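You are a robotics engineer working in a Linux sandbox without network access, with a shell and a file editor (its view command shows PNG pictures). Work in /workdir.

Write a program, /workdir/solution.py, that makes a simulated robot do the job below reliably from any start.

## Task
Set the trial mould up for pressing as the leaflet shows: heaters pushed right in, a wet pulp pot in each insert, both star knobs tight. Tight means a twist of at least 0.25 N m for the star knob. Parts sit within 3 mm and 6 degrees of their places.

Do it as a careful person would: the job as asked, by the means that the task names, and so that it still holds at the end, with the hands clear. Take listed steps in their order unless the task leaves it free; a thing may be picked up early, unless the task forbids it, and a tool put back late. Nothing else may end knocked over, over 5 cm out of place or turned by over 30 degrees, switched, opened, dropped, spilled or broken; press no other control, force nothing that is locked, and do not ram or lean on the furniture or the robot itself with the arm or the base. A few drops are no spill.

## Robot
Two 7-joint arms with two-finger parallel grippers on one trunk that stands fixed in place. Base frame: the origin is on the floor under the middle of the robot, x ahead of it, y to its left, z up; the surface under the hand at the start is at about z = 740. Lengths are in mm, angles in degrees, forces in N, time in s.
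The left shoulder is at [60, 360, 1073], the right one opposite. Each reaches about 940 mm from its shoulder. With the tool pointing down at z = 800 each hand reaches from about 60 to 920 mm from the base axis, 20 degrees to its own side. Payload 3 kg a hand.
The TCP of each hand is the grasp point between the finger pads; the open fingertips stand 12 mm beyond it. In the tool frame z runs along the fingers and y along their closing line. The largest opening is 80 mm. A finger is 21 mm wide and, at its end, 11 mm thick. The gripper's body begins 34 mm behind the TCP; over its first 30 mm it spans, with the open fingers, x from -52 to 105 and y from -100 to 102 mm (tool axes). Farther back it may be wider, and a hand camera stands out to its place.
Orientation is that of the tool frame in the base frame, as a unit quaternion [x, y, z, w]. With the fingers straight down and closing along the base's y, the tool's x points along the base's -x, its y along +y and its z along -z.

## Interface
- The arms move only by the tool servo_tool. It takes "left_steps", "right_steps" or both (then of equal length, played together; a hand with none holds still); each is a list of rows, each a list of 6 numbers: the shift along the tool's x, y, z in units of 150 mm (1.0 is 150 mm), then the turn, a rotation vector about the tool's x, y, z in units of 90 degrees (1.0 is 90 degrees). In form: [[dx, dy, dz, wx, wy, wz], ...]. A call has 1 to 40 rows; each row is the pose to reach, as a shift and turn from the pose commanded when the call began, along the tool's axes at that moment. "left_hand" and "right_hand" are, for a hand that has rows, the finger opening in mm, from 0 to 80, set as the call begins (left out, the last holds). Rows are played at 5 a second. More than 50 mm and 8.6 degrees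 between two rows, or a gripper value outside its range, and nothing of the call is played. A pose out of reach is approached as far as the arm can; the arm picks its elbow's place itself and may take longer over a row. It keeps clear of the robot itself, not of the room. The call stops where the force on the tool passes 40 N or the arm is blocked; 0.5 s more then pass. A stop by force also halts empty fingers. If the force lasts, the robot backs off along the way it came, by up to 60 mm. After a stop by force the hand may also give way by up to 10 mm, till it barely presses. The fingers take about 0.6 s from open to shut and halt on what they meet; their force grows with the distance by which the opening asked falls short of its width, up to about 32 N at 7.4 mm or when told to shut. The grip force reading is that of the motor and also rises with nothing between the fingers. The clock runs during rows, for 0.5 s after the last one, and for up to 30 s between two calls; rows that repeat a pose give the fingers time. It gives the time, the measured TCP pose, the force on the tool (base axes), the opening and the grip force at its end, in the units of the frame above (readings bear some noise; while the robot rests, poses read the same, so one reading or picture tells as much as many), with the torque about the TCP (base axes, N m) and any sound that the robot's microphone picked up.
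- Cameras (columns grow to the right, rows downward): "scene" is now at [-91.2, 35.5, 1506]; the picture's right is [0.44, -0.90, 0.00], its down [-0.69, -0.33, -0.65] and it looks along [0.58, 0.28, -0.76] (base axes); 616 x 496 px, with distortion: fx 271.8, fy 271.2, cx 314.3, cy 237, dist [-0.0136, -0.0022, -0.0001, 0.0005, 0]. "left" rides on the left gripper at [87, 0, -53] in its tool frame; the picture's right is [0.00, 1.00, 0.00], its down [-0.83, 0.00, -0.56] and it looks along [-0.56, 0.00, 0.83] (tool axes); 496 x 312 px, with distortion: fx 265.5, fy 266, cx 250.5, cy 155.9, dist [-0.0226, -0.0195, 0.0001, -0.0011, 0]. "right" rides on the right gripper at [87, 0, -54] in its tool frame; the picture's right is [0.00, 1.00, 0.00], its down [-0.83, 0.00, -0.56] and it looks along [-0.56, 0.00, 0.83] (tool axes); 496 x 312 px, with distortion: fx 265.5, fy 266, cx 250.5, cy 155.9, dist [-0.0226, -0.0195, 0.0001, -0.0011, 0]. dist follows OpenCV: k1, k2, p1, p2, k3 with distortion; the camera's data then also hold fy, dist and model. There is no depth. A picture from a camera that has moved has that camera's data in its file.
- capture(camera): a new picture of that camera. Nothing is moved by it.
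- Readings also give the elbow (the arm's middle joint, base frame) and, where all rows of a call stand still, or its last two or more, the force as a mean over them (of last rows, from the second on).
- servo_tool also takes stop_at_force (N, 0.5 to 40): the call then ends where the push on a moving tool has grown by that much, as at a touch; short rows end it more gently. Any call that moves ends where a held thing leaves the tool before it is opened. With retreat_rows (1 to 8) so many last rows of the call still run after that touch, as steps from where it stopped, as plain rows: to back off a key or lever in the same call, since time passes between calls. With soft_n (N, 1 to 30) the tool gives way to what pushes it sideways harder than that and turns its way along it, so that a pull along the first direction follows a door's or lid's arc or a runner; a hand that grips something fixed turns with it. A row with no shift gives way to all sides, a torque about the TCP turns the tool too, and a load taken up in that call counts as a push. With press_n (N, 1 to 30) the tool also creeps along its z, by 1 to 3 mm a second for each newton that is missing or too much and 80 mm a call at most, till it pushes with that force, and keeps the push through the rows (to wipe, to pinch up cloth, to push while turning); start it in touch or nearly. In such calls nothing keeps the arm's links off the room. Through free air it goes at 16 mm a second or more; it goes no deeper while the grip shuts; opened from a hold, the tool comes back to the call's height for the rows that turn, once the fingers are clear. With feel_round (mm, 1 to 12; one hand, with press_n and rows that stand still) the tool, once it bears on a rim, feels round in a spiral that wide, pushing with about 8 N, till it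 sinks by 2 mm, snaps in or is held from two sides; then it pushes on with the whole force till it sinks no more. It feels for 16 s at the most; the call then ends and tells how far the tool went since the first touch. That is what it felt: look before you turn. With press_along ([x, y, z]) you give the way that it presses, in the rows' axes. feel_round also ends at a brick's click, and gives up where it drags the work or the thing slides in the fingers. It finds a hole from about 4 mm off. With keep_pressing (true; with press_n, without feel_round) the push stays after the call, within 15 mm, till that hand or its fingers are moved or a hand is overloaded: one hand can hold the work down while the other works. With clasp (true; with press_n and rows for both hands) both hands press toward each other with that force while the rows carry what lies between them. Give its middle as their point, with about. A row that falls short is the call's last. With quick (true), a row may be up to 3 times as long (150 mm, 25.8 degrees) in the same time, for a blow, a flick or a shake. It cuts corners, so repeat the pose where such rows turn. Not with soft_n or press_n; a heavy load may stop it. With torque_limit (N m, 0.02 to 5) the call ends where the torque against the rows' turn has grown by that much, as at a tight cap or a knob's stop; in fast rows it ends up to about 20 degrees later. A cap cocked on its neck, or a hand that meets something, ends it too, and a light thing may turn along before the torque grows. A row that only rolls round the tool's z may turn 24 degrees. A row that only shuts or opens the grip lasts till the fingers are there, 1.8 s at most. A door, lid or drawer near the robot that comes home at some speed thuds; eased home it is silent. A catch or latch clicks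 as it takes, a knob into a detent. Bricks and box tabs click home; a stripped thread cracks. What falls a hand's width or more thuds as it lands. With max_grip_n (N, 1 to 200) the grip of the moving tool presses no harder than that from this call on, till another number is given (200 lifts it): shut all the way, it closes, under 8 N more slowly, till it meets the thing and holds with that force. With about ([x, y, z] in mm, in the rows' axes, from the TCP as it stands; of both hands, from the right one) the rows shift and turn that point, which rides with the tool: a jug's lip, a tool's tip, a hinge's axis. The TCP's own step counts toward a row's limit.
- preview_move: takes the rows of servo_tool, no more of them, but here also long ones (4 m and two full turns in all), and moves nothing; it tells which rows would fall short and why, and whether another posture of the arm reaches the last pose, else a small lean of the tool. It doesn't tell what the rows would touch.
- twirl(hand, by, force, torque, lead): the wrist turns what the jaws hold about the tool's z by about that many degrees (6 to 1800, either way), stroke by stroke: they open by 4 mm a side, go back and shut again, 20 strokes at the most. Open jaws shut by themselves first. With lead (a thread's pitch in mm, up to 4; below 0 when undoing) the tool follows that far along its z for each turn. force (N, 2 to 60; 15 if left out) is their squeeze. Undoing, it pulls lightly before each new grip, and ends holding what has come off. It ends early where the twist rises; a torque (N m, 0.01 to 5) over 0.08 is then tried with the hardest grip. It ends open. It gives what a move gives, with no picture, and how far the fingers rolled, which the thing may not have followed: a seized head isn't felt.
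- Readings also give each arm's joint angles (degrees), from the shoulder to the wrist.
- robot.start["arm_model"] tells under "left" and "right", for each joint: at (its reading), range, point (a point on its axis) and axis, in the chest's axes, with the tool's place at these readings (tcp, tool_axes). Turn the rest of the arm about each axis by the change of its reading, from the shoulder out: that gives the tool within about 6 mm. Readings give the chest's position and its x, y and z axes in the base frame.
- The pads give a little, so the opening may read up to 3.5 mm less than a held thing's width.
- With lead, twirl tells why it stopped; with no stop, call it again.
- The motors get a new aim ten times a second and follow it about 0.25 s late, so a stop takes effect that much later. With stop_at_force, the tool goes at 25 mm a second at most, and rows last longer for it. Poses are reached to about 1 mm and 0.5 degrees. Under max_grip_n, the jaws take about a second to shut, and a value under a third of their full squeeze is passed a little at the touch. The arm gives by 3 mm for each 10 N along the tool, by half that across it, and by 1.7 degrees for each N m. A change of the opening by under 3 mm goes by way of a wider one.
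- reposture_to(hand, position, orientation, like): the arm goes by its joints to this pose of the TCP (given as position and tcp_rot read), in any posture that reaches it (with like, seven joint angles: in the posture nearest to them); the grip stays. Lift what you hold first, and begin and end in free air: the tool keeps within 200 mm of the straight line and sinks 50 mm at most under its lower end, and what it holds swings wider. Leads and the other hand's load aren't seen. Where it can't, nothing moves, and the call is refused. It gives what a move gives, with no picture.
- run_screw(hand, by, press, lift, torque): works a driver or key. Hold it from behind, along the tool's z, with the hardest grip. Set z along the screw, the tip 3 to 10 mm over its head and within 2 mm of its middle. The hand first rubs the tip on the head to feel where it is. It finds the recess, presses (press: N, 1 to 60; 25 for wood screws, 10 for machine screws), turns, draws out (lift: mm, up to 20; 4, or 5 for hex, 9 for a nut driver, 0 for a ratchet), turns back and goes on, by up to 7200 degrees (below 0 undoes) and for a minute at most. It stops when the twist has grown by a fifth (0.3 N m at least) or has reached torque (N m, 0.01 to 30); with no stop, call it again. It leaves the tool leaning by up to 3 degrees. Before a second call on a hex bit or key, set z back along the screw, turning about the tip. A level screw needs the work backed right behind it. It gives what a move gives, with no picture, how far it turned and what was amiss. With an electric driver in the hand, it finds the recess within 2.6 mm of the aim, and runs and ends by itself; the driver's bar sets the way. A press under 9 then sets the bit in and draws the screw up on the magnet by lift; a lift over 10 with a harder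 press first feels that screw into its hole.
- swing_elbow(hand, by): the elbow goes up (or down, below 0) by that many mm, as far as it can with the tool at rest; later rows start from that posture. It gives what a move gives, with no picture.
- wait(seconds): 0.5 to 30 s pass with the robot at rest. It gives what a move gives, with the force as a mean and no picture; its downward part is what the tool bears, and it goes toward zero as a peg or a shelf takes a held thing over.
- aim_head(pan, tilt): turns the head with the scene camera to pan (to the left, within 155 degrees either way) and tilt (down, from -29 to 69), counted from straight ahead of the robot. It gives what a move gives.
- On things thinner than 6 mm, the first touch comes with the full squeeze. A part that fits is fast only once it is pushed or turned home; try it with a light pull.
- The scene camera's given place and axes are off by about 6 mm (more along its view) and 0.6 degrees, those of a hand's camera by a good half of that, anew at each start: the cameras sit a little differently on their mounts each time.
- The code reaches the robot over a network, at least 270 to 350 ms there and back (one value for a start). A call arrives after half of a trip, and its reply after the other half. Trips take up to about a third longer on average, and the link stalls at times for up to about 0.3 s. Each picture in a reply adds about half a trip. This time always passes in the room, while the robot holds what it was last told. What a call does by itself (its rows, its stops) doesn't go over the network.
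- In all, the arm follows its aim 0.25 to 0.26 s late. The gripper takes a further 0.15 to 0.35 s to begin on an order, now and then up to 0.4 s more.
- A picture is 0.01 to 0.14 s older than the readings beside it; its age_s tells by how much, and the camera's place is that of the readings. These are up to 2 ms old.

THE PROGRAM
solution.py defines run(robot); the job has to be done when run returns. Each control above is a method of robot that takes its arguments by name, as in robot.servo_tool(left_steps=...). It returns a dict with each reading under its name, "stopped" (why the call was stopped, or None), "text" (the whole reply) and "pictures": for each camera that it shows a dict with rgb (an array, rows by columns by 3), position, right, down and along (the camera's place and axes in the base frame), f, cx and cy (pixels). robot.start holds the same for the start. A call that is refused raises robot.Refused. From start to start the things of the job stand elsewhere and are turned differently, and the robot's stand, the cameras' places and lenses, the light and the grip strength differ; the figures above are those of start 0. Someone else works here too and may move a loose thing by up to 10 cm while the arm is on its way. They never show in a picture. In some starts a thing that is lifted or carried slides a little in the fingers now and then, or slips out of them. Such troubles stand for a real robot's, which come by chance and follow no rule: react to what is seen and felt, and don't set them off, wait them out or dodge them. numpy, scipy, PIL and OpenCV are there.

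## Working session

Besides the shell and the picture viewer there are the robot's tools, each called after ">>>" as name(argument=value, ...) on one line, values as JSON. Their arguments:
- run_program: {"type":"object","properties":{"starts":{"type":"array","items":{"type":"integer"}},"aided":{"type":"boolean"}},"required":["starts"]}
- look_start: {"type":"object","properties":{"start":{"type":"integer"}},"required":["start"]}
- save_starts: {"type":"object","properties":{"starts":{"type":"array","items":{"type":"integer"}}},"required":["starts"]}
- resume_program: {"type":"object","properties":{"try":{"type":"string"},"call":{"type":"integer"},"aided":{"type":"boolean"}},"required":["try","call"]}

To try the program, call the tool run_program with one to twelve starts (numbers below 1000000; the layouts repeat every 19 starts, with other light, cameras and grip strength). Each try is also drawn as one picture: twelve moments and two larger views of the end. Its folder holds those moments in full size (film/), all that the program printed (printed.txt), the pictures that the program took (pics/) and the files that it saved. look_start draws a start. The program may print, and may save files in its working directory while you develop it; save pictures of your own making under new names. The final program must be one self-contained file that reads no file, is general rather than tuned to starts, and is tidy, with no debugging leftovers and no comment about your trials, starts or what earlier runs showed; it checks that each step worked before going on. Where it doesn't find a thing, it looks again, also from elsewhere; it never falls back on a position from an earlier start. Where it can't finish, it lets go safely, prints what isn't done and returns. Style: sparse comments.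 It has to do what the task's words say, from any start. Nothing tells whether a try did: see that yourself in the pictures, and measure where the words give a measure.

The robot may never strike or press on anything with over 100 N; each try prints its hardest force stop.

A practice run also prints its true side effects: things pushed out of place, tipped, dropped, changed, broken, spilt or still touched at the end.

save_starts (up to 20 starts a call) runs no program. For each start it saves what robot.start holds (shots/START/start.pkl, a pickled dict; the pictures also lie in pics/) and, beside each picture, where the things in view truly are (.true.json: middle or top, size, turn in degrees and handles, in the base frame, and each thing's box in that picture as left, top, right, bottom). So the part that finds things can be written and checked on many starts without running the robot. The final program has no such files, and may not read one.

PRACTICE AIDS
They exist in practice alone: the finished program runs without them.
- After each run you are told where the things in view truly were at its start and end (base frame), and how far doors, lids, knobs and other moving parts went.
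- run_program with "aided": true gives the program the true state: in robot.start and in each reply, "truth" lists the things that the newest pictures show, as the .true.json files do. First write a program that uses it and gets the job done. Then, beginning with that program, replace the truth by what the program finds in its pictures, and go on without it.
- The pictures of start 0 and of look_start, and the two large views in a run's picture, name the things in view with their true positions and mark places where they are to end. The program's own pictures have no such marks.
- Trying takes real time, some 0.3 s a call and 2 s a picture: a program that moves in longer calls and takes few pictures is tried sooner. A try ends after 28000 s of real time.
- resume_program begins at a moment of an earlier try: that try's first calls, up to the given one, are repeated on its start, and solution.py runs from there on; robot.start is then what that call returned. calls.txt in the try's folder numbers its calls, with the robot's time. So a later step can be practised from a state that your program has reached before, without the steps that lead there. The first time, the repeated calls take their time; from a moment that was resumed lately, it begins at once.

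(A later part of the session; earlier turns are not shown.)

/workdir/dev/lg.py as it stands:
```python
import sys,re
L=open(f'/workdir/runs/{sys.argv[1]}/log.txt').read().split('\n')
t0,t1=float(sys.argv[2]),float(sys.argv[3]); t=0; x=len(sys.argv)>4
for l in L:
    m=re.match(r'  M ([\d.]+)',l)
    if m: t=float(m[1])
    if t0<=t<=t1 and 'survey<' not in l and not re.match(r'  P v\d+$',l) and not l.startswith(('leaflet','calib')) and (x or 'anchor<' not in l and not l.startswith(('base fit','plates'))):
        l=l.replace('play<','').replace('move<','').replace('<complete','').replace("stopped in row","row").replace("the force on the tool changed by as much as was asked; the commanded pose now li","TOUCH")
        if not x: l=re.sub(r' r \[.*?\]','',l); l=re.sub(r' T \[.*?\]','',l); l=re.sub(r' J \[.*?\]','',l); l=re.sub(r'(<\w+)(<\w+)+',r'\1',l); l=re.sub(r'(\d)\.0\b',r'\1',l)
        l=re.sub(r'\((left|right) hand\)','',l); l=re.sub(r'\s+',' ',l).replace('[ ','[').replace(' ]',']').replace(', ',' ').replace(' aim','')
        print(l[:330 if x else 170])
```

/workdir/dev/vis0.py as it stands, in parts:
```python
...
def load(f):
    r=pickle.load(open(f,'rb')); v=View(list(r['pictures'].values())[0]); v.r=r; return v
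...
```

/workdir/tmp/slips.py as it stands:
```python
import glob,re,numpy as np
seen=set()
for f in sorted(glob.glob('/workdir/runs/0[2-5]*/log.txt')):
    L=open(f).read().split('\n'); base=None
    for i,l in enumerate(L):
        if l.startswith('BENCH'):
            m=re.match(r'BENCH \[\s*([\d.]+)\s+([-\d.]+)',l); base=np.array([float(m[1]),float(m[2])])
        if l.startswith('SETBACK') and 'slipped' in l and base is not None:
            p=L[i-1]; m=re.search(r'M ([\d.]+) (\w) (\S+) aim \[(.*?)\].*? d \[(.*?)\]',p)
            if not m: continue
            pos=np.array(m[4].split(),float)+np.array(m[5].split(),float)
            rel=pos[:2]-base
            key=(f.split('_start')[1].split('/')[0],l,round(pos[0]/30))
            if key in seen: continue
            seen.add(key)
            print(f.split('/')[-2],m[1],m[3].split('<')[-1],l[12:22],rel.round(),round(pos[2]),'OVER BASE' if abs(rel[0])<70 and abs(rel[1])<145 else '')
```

```bash
cd /workdir && python3 dev/lg.py 052_start101 60 260 | cut -c1-165 | grep -v "glide<fit_heater"
```

```text
 M 60 r travel<park [400. -500. 980.] -0 0 0 d [4.1 -0.9 0.] F [0.3 0.1 0] w 19.5 0.1 
 M 64.5 l travel<pick [494.1 411.4 819.] -10 0 0 d [1.1 1. -2.8] F [-0.7 -0.8 -0.2] w 66 0 
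 P v013 lp pot [496 412 756] y144 t0
sight pot [495.4 411.4 740.] [1.26 -0.03 0.] 0.94 [0. 0. 0.]
grasp left pot [495.4 411.4 771. -10. -0. 0.] 0 4
 M 68.2 l pick<clear_lane [495.4 411.4 809.4] -10 0 0 d [0.6 -0.6 -1.5] F [-0.2 1.2 -0.1] w 66 0.1 
 M 70.8 l touch<pick [495.4 411.4 771.] -10 0 0 d [-0.6 0.7 0.5] F [0.1 -0.1 0.5] w 66 0 
 M 73.9 l grip<pick [495.4 411.4 771.] -10 0 0 d [-0.6 0.6 0.7] F [0.3 -0.2 -1.1] w 47.5 7.6 
 P v014 lp pot [496 412 756] y144 t0
set down pot [728. 384. 771.49 -10. 0. 0.] [728.48 383.92 740.] -10 0
 M 80.3 l travel<set_down [728. 384. 816.5] -10 0 0 d [0.4 0.8 2.] F [-0.1 -0.2 0.8] w 47.5 7.6 
 M 84.3 l touch<set_down [728. 384. 765.5] -10 0 0 d [0.7 0.8 5.2] F [-1.1 -0.3 -0.2] w 47.5 7 ['row 15 : the force on the tool changed by as much as was asked; the 
 M 86.1 l set_fingers<release [728. 384. 770.7] -10 0 0 d [0.8 0.8 0.] F [0 -0.4 0.1] w 66.6 0.1 
 M 87.8 l glide<set_down [728. 384. 818.7] -10 0 0 d [-0.7 1.3 -1.3] F [0 -0.5 -0.5] w 66.6 0.1 
jutting 0
grasp left heater [409.77 137.22 767.5 13.92 0. 0.] 0 10
 M 96.2 l travel<pick [409.8 137.2 815.5] 14 0 0 d [-2.5 -0.3 0.7] F [0.6 0.3 1.2] w 40.4 0 
 P v015 heater [444 146 764] y-76 t90
sight heater [408.57 136.55 763.99] [-1.19 -0.67 -0.01] 0.67 [13.61 0.03 0.]
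grasp left heater [408.57 136.55 767.49 13.61 -0. 0.] 0 11
 M 103.8 l pick<fetch [408.6 136.6 805.9] 14 0 0 d [1.2 0.3 -0.4] F [-0.3 0.1 0.4] w 36.1 0.1 
 M 106.5 l touch<pick [408.6 136.6 767.5] 14 0 0 d [-0.5 0.1 1.1] F [0.6 0.3 -0.3] w 36.1 0.1 
 M 108.5 l grip<pick [408.6 136.6 767.5] 14 0 0 d [-0.7 0.3 0.7] F [-0.3 0.7 -0.5] w 16.4 29.6 
 P v016 heater [444 146 764] y-76 t90
 M 114.4 l travel<present [541.1 413.9 900.] 0 0 0 d [-0.6 -0.5 -2.4] F [0.9 -0.4 -0.9] w 16.5 30.2 
 P v017 heater [577 414 894] y-90 t90
 M 117.6 l travel<fit_heater [462.1 413.4 803.] 0 0 0 d [-1.3 -0.3 -0.1] F [-0.5 0.2 0.2] w 16.5 30.3 
 M 120.1 l touch<fit_heater [462.1 413.4 768.] 0 0 0 d [0. -0.3 -1.2] F [-0.4 -0.4 -1] w 16.5 30 
 M 123.3 l touch<fit_heater [484.1 413.5 768.] 0 0 0 d [-10.4 -0. -2.2] F [-0.9 0.2 -1] w 16.5 30.1 ['row 7 : TOUCH']
 M 128.1 l touch<fit_heater [484. 413.5 768.] 0 2 0 d [-11.3 -0.3 0.4] F [0.9 -0.4 0] w 16.5 30.2 ['row 8 : TOUCH']
 M 132.6 l touch<fit_heater [484.2 413.5 768.] 0 -2 0 d [-12.1 -0.8 1.5] F [-0.3 0 -0.3] w 16.5 29.6 ['row 6 : TOUCH']
 M 137.2 l touch<fit_heater [484. 413.5 768.] -1 1 0 d [-9.7 -0.3 -0.2] F [-1.2 2 -0.2] w 16.5 30 ['row 7 : TOUCH']
 M 142.1 l touch<fit_heater [484. 413.5 768.] 2 1 0 d [-9.8 -0.4 -1.5] F [-1.1 -0.9 -1] w 16.5 30.3 ['row 9 : TOUCH']
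 M 146.6 l touch<fit_heater [483.8 413.5 768.] 0 3 0 d [-12.3 0.3 1.3] F [-1.4 0.3 -0.8] w 16.5 30.1 ['row 6 : TOUCH']
 M 151.2 l touch<fit_heater [484.1 413.5 768.] -1 -1 0 d [-11.9 0.5 0.9] F [-0.1 1.2 -0.4] w 16.5 30.7 ['row 7 : TOUCH']
 M 155.5 l touch<fit_heater [484.1 413.5 768.] 2 -1 0 d [-10.8 -2.1 0.9] F [-1.5 -0.2 -0.3] w 16.5 30.3 ['row 6 : TOUCH']
 M 159.9 l touch<fit_heater [484.3 413.5 768.] 0 -3 0 d [-12.2 1. -0.] F [-1.4 0 0.8] w 16.5 29.5 ['row 6 : TOUCH']
 M 164.5 l touch<fit_heater [483.9 413.5 768.] -1 2 0 d [-12.2 -1.3 -0.6] F [-0.5 0.3 -0.5] w 16.5 29.4 ['row 6 : TOUCH']
 M 168.9 l touch<fit_heater [483.9 413.5 768.] 2 2 0 d [-13.7 0.7 0.1] F [-1.5 -0.4 -0.3] w 16.5 30 ['row 7 : TOUCH']
 M 173.5 l touch<fit_heater [484.2 413.5 768.] -1 -2 0 d [-14.1 -0.2 -0.] F [-0.6 0.8 -0.1] w 16.5 30.1 ['row 5 : TOUCH']
 M 177.6 l touch<fit_heater [484.2 413.5 768.] 2 -2 0 d [-12. -0.2 0.6] F [0.2 -1.4 0.4] w 16.5 29.5 ['row 5 : TOUCH']
 M 182.1 l touch<fit_heater [483.7 413.5 768.] 0 5 0 d [-12.4 1. -0.3] F [-0.7 -0.5 -0.4] w 16.5 29.9 ['row 6 : TOUCH']
 M 186.6 l touch<fit_heater [483.8 413.5 768.] -1 4 0 d [-13.7 0.3 0.5] F [-0.3 -0.1 -1.2] w 16.5 30 ['row 7 : TOUCH']
 M 191 l touch<fit_heater [483.8 413.5 768.] 2 4 0 d [-13.1 0.2 0.1] F [-0.1 -0.3 -0.1] w 16.5 30 ['row 6 : TOUCH']
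 M 195.4 l touch<fit_heater [484.4 413.5 768.] 0 -5 0 d [-13.2 0.8 -0.] F [-0.9 -0.1 -1.4] w 16.5 30.3 ['row 5 : TOUCH']
 M 199.9 l touch<fit_heater [484.3 413.5 768.] -1 -4 0 d [-13.2 0.8 1.] F [-0.8 0.4 -0.9] w 16.5 29.9 ['row 6 : TOUCH']
 M 204.4 l touch<fit_heater [484.3 413.5 768.] 2 -4 0 d [-12.7 -1.1 -0.6] F [-0.3 -0.3 0.2] w 16.5 30 ['row 6 : TOUCH']
 M 209 l touch<fit_heater [484.1 413.6 768.] -3 0 0 d [-12.8 0.1 -0.9] F [0.1 0.4 -0.9] w 16.5 29.9 ['row 6 : TOUCH']
 M 213.6 l touch<fit_heater [484.1 413.5 768.] 3 0 0 d [-13.6 1.2 -0.6] F [-0.7 -0.3 -1.6] w 16.5 29.7 ['row 7 : TOUCH']
 M 218.2 l touch<fit_heater [484. 413.6 768.] -3 2 0 d [-13.6 -0.6 0.1] F [-1 -0.1 -0.9] w 16.5 29.8 ['row 6 : TOUCH']
SETBACK the heater doesn't find its bore
 M 220.8 l glide<rise [464.4 413.4 818.] -3 2 0 d [2.2 0.9 0.7] F [-0.1 0.3 -0.2] w 16.5 30.1 
set down heater [616. 608. 752.87 -2.66 0. 0.] [616.4 607.98 748.87] -2.663372416105947 0
 M 227.4 l travel<set_down [616. 608. 797.9] -3 0 0 d [0.2 1.5 -1.6] F [-0.2 -0.7 0.4] w 16.5 29.9 
 M 231.2 l touch<set_down [616. 608. 746.9] -3 0 0 d [-0.3 0.1 6.2] F [0.5 0.8 1.1] w 16.5 29.8 ['row 15 : the force on the tool changed by as much as was asked; the
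 M 233.1 l set_fingers<release [616. 608. 753.1] -3 0 0 d [-0.3 0.1 0.] F [-0.3 -0.2 0] w 35.7 0 
 M 234.7 l glide<set_down [616. 608. 801.1] -3 0 0 d [0.9 1.9 0.6] F [0.7 0.1 0.1] w 35.7 0 
 M 238.8 l travel<park [392. 650. 980.] -0 0 0 d [1.6 -1.9 -0.8] F [-0.6 0.4 0.2] w 35.7 0.1 
 P v021 sleeve [472 -160 758] y-33 t0
```

```bash
cd /workdir && grep -h "^poke" runs/04[0-9]*/log.txt runs/05*/log.txt | sort | uniq -c | sort -k1,1nr; python3 dev/lg.py 052_start101 119 160 x | cut -c1-200; python3 dev/lg.py 052_start101 300 420 | grep "poke\|fit_heater" | cut -c1-160 | head -20
```

```text
     46 poke 0 (0.0, 0.0)
     10 poke 1 (0.0, 1.6)
      1 poke 13 (0.0, 4.800000000000001)
      1 poke 3 (-1.5, 0.8)
      1 poke 4 (1.5, 0.8)
      1 poke 5 (0.0, 3.2)
 M 120.1 l touch<fit_heater<advance [462.1 413.4 768.] 0 0 0 d [0. -0.3 -1.2] r [0.2 0.1 -0.2] F [-0.4 -0.4 -1.0] T [-0.02 0.01 -0.02] w 16.5 30.0 J [-5 20 -2 153 3 8 -10] 
 M 121.2 l glide<fit_heater [465.1 413.4 768.] 0 0 0 d [0.2 -0.6 0.5] r [0.2 0. -0.2] F [-0.4 -0.1 -0.3] T [0.0 0.05 0.0] w 16.5 30.1 J [-5 20 -2 152 3 8 -10] 
 M 123.3 l touch<fit_heater<advance [484.1 413.5 768.] 0 0 0 d [-10.4 -0. -2.2] r [0.2 0. -0.2] F [-0.9 0.2 -1.0] T [0.02 0.0 0.01] w 16.5 30.1 J [-4 20 -2 151 3 9 -10] ['row 7 : TOUCH']
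 M 124.6 l glide<fit_heater [467.7 413.4 768.] 0 0 0 d [-1.1 -1.1 -0.3] r [0.2 0. -0.2] F [0.1 -0.1 -0.7] T [-0.01 0.0 0.05] w 16.5 29.5 J [-4 20 -2 152 3 9 -9] 
 M 125.6 l glide<fit_heater [465. 413.4 768.] 0 2 0 d [-0.7 -1.1 1.4] r [0.1 -0.1 0.2] F [-0.3 0.7 -1.9] T [-0.02 -0.02 0.01] w 16.5 29.3 J [-6 20 -1 153 4 6 -10] 
 M 128.1 l touch<fit_heater<advance [484. 413.5 768.] 0 2 0 d [-11.3 -0.3 0.4] r [-0. 0.2 0.1] F [0.9 -0.4 0.0] T [0.03 0.0 0.01] w 16.5 30.2 J [-6 20 -1 151 4 7 -10] ['row 8 : TOUCH']
 M 129.3 l glide<fit_heater [466.7 413.4 768.] 0 2 0 d [1.6 -0.9 1.2] r [-0. 0.2 0.1] F [0.2 1.0 0.5] T [0.0 0.03 0.01] w 16.5 30.1 J [-6 20 -1 152 4 7 -10] 
 M 130.5 l glide<fit_heater [465.2 413.4 768.] 0 -2 0 d [0.3 -0.4 1.6] r [-0.1 0.1 -0.1] F [-0.1 -0.1 -0.9] T [0.0 0.04 0.04] w 16.5 29.8 J [-4 19 -2 151 3 11 -10] 
 M 132.6 l touch<fit_heater<advance [484.2 413.5 768.] 0 -2 0 d [-12.1 -0.8 1.5] r [-0.1 -0.1 0.] F [-0.3 0.0 -0.3] T [-0.01 0.0 0.0] w 16.5 29.6 J [-4 20 -2 150 3 12 -9] ['row 6 : TOUCH']
 M 133.8 l glide<fit_heater [466.1 413.4 768.] 0 -2 0 d [0.8 1.4 0.6] r [-0.1 -0.1 0.] F [0.1 -0.2 -0.3] T [0.04 -0.01 0.01] w 16.5 30.4 J [-5 20 -2 151 3 11 -10] 
 M 134.9 l glide<fit_heater [465. 413.4 768.] -1 1 0 d [-0.3 -1.5 0.] r [0.2 -0. 0.2] F [0.1 0.2 -1.1] T [0.04 -0.02 -0.03] w 16.5 29.8 J [-5 20 -1 153 3 7 -11] 
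 M 137.2 l touch<fit_heater<advance [484. 413.5 768.] -1 1 0 d [-9.7 -0.3 -0.2] r [0.2 -0. 0.5] F [-1.2 2.0 -0.2] T [-0.03 -0.08 0.1] w 16.5 30.0 J [-5 20 -2 151 3 8 -11] ['row 7 : TOUCH']
 M 138.5 l glide<fit_heater [468.3 413.4 768.] -1 1 0 d [-0.4 0.1 -1.3] r [0.1 -0. 0.2] F [0.2 -0.3 -0.3] T [0.0 0.05 0.01] w 16.5 29.5 J [-5 20 -1 152 3 7 -11] 
 M 139.5 l glide<fit_heater [465. 413.4 768.] 2 1 0 d [-0.4 0.4 1.3] r [0.1 0.1 0.1] F [-0.5 -0.7 0.2] T [0.0 0.0 -0.02] w 16.5 30.2 J [-5 19 -2 153 4 7 -9] 
 M 142.1 l touch<fit_heater<advance [484. 413.5 768.] 2 1 0 d [-9.8 -0.4 -1.5] r [0.1 0.1 -0.1] F [-1.1 -0.9 -1.0] T [-0.01 -0.03 -0.18] w 16.5 30.3 J [-4 20 -2 151 4 8 -9] ['row 9 : TOUCH']
 M 143.4 l glide<fit_heater [468.2 413.4 768.] 2 1 0 d [-0.5 -0.2 -0.3] r [0.2 0.1 0.1] F [0.3 0.8 -0.7] T [0.02 0.01 -0.03] w 16.5 30.0 J [-4 20 -2 152 4 8 -9] 
 M 144.6 l glide<fit_heater [464.8 413.4 768.] 0 3 0 d [0.3 0.5 0.5] r [-0.2 0.1 0.2] F [0.5 0.0 0.4] T [-0.02 0.03 -0.01] w 16.5 30.1 J [-7 20 1 154 5 3 -11] 
 M 146.6 l touch<fit_heater<advance [483.8 413.5 768.] 0 3 0 d [-12.3 0.3 1.3] r [-0.4 0.1 0.2] F [-1.4 0.3 -0.8] T [-0.02 0.03 0.0] w 16.5 30.1 J [-7 20 0 153 5 4 -11] ['row 6 : TOUCH']
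 M 147.8 l glide<fit_heater [465.5 413.4 768.] 0 3 0 d [-0.8 1.8 -0.6] r [-0.4 0.1 0.2] F [-1.5 -0.6 -0.5] T [-0.03 0.01 0.01] w 16.5 29.8 J [-8 20 1 154 5 3 -11] 
 M 149.0 l glide<fit_heater [465.1 413.4 768.] -1 -1 0 d [-0.7 1.9 0.9] r [-0. -0.1 0.4] F [-0.1 0.6 -0.4] T [0.01 0.03 0.0] w 16.5 29.9 J [-5 19 -2 152 3 10 -11] 
 M 151.2 l touch<fit_heater<advance [484.1 413.5 768.] -1 -1 0 d [-11.9 0.5 0.9] r [-0. -0.2 0.4] F [-0.1 1.2 -0.4] T [0.0 -0.06 0.0] w 16.5 30.7 J [-5 20 -2 150 3 10 -11] ['row 7 : TOUCH']
 M 152.5 l glide<fit_heater [466.2 413.4 768.] -1 -1 0 d [1.3 0.8 0.5] r [-0. -0.1 0.4] F [0.0 -1.2 -0.5] T [-0.01 0.02 0.03] w 16.5 29.9 J [-5 20 -2 151 3 10 -11] 
 M 153.5 l glide<fit_heater [465.1 413.4 768.] 2 -1 0 d [1.5 0.7 1.] r [0.1 -0.1 0.1] F [-0.9 -0.7 -0.8] T [-0.01 -0.01 0.01] w 16.5 29.9 J [-4 20 -2 152 4 10 -9] 
 M 155.5 l touch<fit_heater<advance [484.1 413.5 768.] 2 -1 0 d [-10.8 -2.1 0.9] r [-0.1 -0.1 -0.1] F [-1.5 -0.2 -0.3] T [0.0 0.01 -0.04] w 16.5 30.3 J [-4 20 -2 150 4 10 -8] ['row 6 : TOUCH']
 M 156.8 l glide<fit_heater [467.3 413.4 768.] 2 -1 0 d [-0.4 -0. -0.] r [0. 0. -0.] F [0.5 -0.3 -0.3] T [-0.01 0.02 -0.02] w 16.5 29.5 J [-4 20 -2 151 4 10 -9] 
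 M 157.8 l glide<fit_heater [465.3 413.4 768.] 0 -3 0 d [-1.1 2.1 1.5] r [-0.2 0. 0.] F [-0.5 0.1 -0.5] T [-0.01 0.04 -0.01] w 16.5 30.0 J [-4 19 -3 150 3 14 -9] 
 M 159.9 l touch<fit_heater<advance [484.3 413.5 768.] 0 -3 0 d [-12.2 1. -0.] r [-0.2 0. 0.] F [-1.4 0.0 0.8] T [-0.01 0.02 0.02] w 16.5 29.5 J [-4 20 -3 149 3 14 -9] ['row 6 : TOUCH']
 M 334.9 l travel<fit_heater [462. 413.9 803.9] 0 0 0 d [0.2 -1.7 -1.1] F [-0.3 0.3 -0.5] w 16.6 30.1 
 M 337.4 l touch<fit_heater [462. 413.9 768.9] 0 0 0 d [1.2 0.2 -0.6] F [0.2 -0.8 0.1] w 16.6 29.8 
 M 338.4 l glide<fit_heater [465. 413.9 768.9] 0 0 0 d [0.4 -0.2 1.1] F [0.1 -0.2 0.1] w 16.6 29.7 
 M 341.6 l touch<fit_heater [484. 413.9 768.9] 0 0 0 d [0.2 0.3 -1.2] F [0.9 -0.9 0.2] w 16.6 30.1 
poke 0 (0 0)
 M 344.4 l touch<fit_heater [528. 413.9 768.9] 0 0 0 d [0.5 -0.9 -0.5] F [0.1 2.7 0.7] w 16.6 29.9 
 M 348 l glide<fit_heater [496.6 413.9 773.] 0 0 0 d [0.4 -0.2 1.1] F [0.3 -0.7 -0.4] w 35.7 0.1 
 M 350.3 l set_fingers<fit_heater [496.6 413.9 773.] 0 0 0 d [0.6 -0.2 1.2] F [-0.4 -0.6 0.7] w 0.2 23.3 
 M 384.3 l travel<fit_heater [462.8 350.3 803.2] 0 0 0 d [-1.6 1.5 -1.1] F [-0.1 0.7 -0.3] w 16.7 30.3 
 M 386.8 l touch<fit_heater [462.8 350.3 768.2] 0 0 0 d [0.3 -0.8 -0.5] F [1.4 -0.3 0] w 16.7 29.9 
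 M 387.8 l glide<fit_heater [465.8 350.3 768.2] 0 0 0 d [-0.9 -0.1 -0.] F [0.7 -0.1 -0.5] w 16.7 29.9 
 M 391 l touch<fit_heater [484.8 350.3 768.2] 0 0 0 d [-0. -0.4 -0.4] F [-0.1 1.4 0.7] w 16.7 30.6 
poke 0 (0 0)
 M 393.9 l touch<fit_heater [528.8 350.3 768.2] 0 0 0 d [-0.2 0. -0.2] F [0.1 -0.5 0.3] w 16.7 29.8 
 M 397.4 l glide<fit_heater [496.4 350.3 773.] 0 0 0 d [0.4 -0.2 -1.2] F [0.2 -0.1 -0.1] w 35.7 0 
 M 399.2 l set_fingers<fit_heater [496.4 350.3 773.] 0 0 0 d [0.5 -0.2 -1.1] F [-1 -0.2 -0.3] w 0.2 23.8 
```

```bash
cd /workdir && python3 tmp/slips.py | tail -9; for r in 89 90 92 94; do echo == $r; grep -A60 "slipped" runs/052_start$r/log.txt | grep "^BENCH\|slipped" | cut -c1-420; done; cat > tmp/sens.py <<'EOF'
import glob,pickle,numpy as np
out=[]
for run in sorted(glob.glob('/workdir/runs/04[0-9]*')+glob.glob('/workdir/runs/05*')):
    fs=sorted(glob.glob(run+'/v*.pkl'))[::-1]
    for f in fs[:40]:
        T=pickle.load(open(f,'rb'))['truth'] or []
        s=[t for t in T if t['name']=='heat sensor' and abs(t['centre'][2]-800)<1.1]; b=[t for t in T if 'mould base' in t['name']]
        if s and b: print(run[14:],np.array(s[0]['centre'])-b[0]['centre'],s[0]['tilt']); break
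EOF
python3 tmp/sens.py
```

```text
050_start84 255.2 present heater sli [-96. -99.] 871 
050_start88 79.1 set_down insert sli [-3. 49.] 862 OVER BASE
052_start89 588.2 present pot slippe [-46. 271.] 811 
052_start90 404.9 present insert sli [-149.  272.] 814 
052_start90 550.1 present pot slippe [-74. 252.] 810 
052_start92 476.6 present pot slippe [-15. 444.] 811 
052_start94 130.4 present heater sli [ -70. -216.] 812 
052_start94 240.6 present heater sli [ -59. -144.] 866 OVER BASE
052_start94 794.4 present insert sli [-129.  303.] 821 
== 89
SETBACK the pot slipped from the fingers
BENCH [505.02 150.09   0.  ] 0.1 [('pot', [465.0, 605.0, 740.0], 0, 0, 0), ('pot', [450.0, 477.0, 740.0], 0, 0, 0), ('sleeve', [608.0, -5.0, 740.0], 0, 0, 0), ('sleeve', [634.0, -63.0, 740.0], 0, 0, 0), ('r knob', [498.0, -316.0, 740.0], 0, 0, 0), ('r knob', [704.0, -147.0, 740.0], 0, 0, 0), (' plate', [648.0, 513.0, 779.0], -76, 1, 1)]
== 90
SETBACK the insert slipped from the fingers
BENCH [505.13 100.34   0.  ] 0.3 [('insert', [325.0, 412.0, 740.0], 0, 0, 0), ('pot', [420.0, 396.0, 740.0], 0, 0, 0), ('pot', [632.0, -97.0, 740.0], 0, 0, 0), ('pot', [461.0, 558.0, 740.0], 0, 0, 0), ('sleeve', [522.0, -249.0, 740.0], 0, 0, 0), ('sleeve', [543.0, -114.0, 740.0], 0, 0, 0), ('r knob', [395.0, -391.0, 740.0], 0, 0, 0), ('r knob', [752.0, -326.0, 740.0], 0, 0, 0), (' plate', [625.0, 476.0, 780.0], 58, 2
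SETBACK the pot slipped from the fingers
BENCH [504.06 100.6    0.  ] -0.1 [('pot', [632.0, -96.0, 740.0], 0, 0, 0), ('pot', [460.0, 558.0, 740.0], 0, 0, 0), ('pot', [415.0, 396.0, 740.0], 0, 0, 0), ('sleeve', [521.0, -249.0, 740.0], 0, 0, 0), ('sleeve', [544.0, -114.0, 740.0], 0, 0, 0), ('r knob', [393.0, -392.0, 740.0], 0, 0, 0), ('r knob', [752.0, -326.0, 740.0], 0, 0, 0), (' plate', [625.0, 477.0, 780.0], 57, 2, 0)]
== 92
SETBACK the pot slipped from the fingers
BENCH [504.6  149.62   0.  ] 0.2 [('pot', [482.0, 650.0, 740.0], 0, 0, 0), ('sleeve', [554.0, -195.0, 740.0], 0, 0, 0), ('sleeve', [675.0, -186.0, 740.0], 0, 0, 0), ('r knob', [615.0, -124.0, 740.0], 0, 0, 0), ('r knob', [469.0, -308.0, 740.0], 0, 0, 0), (' plate', [618.0, 126.0, 779.0], -88, 0, -1)]
== 94
SETBACK the heater slipped from the fingers
BENCH [554.23 249.39   0.  ] -0.0 [('heater', [506.0, -77.0, 764.0], 22, 0, 0), ('heater', [476.0, -26.0, 749.0], 8, 2, 0), ('sensor', [455.0, 131.0, 740.0], 0, 0, 0), ('insert', [410.0, 434.0, 740.0], 0, 0, 0), ('insert', [382.0, 667.0, 740.0], 0, 0, 0), ('insert', [398.0, 514.0, 740.0], 0, 0, 0), ('pot', [507.0, 430.0, 740.0], 0, 0, 0), ('pot', [504.0, 688.0, 740.0], 0, 0, 0), ('pot', [500.0, 550.0, 740.0], 0, 0, 0
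SETBACK the heater slipped from the fingers
BENCH [553.43 249.91   0.  ] 0.1 [('heater', [496.0, 37.0, 764.0], 2, 0, 0), ('heater', [476.0, -21.0, 764.0], 17, 0, 0), ('sensor', [454.0, 131.0, 740.0], 0, 0, 0), ('insert', [397.0, 511.0, 740.0], 0, 0, 0), ('insert', [410.0, 433.0, 740.0], 0, 0, 0), ('insert', [384.0, 666.0, 740.0], 0, 0, 0), ('pot', [509.0, 429.0, 740.0], 0, 0, 0), ('pot', [500.0, 549.0, 740.0], 0, 0, 0), ('pot', [504.0, 689.0, 740.0], 0, 0, 0),
SETBACK the insert slipped from the fingers
BENCH [553.56 249.54   0.  ] 0.0 [('insert', [409.0, 433.0, 740.0], 0, 0, 0), ('insert', [397.0, 511.0, 740.0], 0, 0, 0), ('insert', [397.0, 622.0, 740.0], 0, 0, 0), ('pot', [505.0, 687.0, 740.0], 0, 0, 0), ('pot', [508.0, 429.0, 740.0], 0, 0, 0), ('pot', [499.0, 547.0, 740.0], 0, 0, 0), ('sleeve', [654.0, -120.0, 740.0], 0, 0, 0), ('sleeve', [668.0, 226.0, 740.0], 0, 0, 0), ('r knob', [520.0, -166.0, 740.0], 0, 0, 0
SETBACK the insert slipped from the fingers
040_start58 [-39. -31.   6.] 0
040_start62 [-39. -32.   6.] 0
040_start72 [-39. -32.   6.] 0
042_start35 [-39. -32.   6.] 0
043_start21 [-39. -32.   6.] 0
045_start26 [-39. -32.   6.] 0
046_start76 [-39. -32.   6.] 0
046_start77 [-39. -32.   6.] 0
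046_start78 [-39. -32.   6.] 0
046_start79 [-39. -32.   6.] 0
046_start80 [-39. -32.   6.] 0
046_start82 [-39. -32.   6.] 0
048_start82 [-39. -31.   6.] 0
049_start82 [-39. -31.   6.] 0
050_start83 [-38. -32.   6.] 0
050_start85 [-39. -32.   6.] 0
050_start86 [-39. -32.   6.] 0
050_start87 [-39. -32.   6.] 0
050_start88 [-39. -32.   6.] 0
052_start101 [-39. -32.   6.] 0
052_start89 [-39. -31.   6.] 0
052_start90 [-39. -31.   6.] 0
052_start92 [-39. -32.   6.] 0
052_start93 [-39. -32.   6.] 0
052_start94 [-39. -32.   6.] 0
```

```bash
cd /workdir && for r in 89 90 92; do echo == $r; grep -n "^STEP\|^SETBACK\|^grasp\|^set down\|^lying" runs/052_start$r/log.txt | grep -A9 -B2 slipped | cut -c1-150; done
```

```text
== 89
332:grasp left pot [451.53 479.42 771.   -90.    -0.     0.  ] 0 2
336:grasp left pot [450.04 477.09 771.   -90.    -0.     0.  ] 0 3
342:SETBACK the pot slipped from the fingers
376:STEP 8 pot (0.0, 0.0, 794.0)
392:grasp left pot [449.95 477.05 771.   -90.    -0.     0.  ] 0 2
396:grasp left pot [448.73 477.64 771.   -90.    -0.     0.  ] 0 1
413:STEP 9 pot (0.0, 64.0, 794.0)
414:grasp left pot [464.95 604.55 771.   -90.    -0.     0.  ] 0 3
418:grasp left pot [464.22 605.26 771.   -90.    -0.     0.  ] 0 1
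435:STEP 10 sleeve (0.0, -110.0, 792.0)
436:grasp left sleeve [633.7  -62.96 770.   -90.    -0.     0.  ] 0 2
440:grasp left sleeve [632.93 -63.42 770.   -90.    -0.     0.  ] 0 1
== 90
233:grasp left insert [324.98 411.67 770.   -90.    -0.     0.  ] 0 8
241:grasp left insert [326.11 413.18 770.   -90.    -0.     0.  ] 0 7
247:SETBACK the insert slipped from the fingers
281:STEP 6 insert (0.0, 64.0, 780.0)
297:grasp left insert [325.19 412.24 770.   -80.    -0.     0.  ] 0 8
305:grasp left insert [326.54 414.3  770.   -80.    -0.     0.  ] 0 8
323:STEP 7 pot (0.0, -64.0, 794.0)
324:grasp left pot [421.76 398.12 771.   -90.    -0.     0.  ] 0 2
328:grasp left pot [421.85 397.22 771.   -90.    -0.     0.  ] 0 1
334:SETBACK the pot slipped from the fingers
368:STEP 7 pot (0.0, -64.0, 794.0)
384:grasp left pot [632.23 -96.33 771.   -80.    -0.     0.  ] 0 2
388:grasp left pot [630.88 -94.25 771.   -80.    -0.     0.  ] 0 3
405:STEP 8 pot (0.0, 0.0, 794.0)
406:grasp left pot [415.45 395.95 771.   -90.    -0.     0.  ] 0 2
410:grasp left pot [416.41 396.66 771.   -90.    -0.     0.  ] 0 1
427:STEP 9 pot (0.0, 64.0, 794.0)
428:grasp left pot [460.45 557.95 771.   -90.    -0.     0.  ] 0 3
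432:grasp left pot [462.79 559.38 771.   -90.    -0.     0.  ] 0 3
== 92
297:grasp left pot [484.13 650.19 771.   -90.    -0.     0.  ] 0 3
301:grasp left pot [486.41 651.36 771.   -90.    -0.     0.  ] 0 3
307:SETBACK the pot slipped from the fingers
341:STEP 9 pot (0.0, 64.0, 794.0)
359:grasp left pot [481.75 650.07 771.   -90.    -0.     0.  ] 0 3
363:grasp left pot [481.09 651.65 771.   -90.    -0.     0.  ] 0 2
380:STEP 10 sleeve (0.0, -110.0, 792.0)
381:grasp right sleeve [ 554.48 -195.4   770.     90.     -0.      0.  ] 0 3
387:grasp right sleeve [ 554.65 -195.05  770.     90.     -0.      0.  ] 0 0
407:STEP 11 sleeve (0.0, 110.0, 792.0)
408:grasp right sleeve [ 675.48 -186.4   770.     90.     -0.      0.  ] 0 2
412:grasp right sleeve [ 677.13 -186.63  770.     90.     -0.      0.  ] 0 2
```

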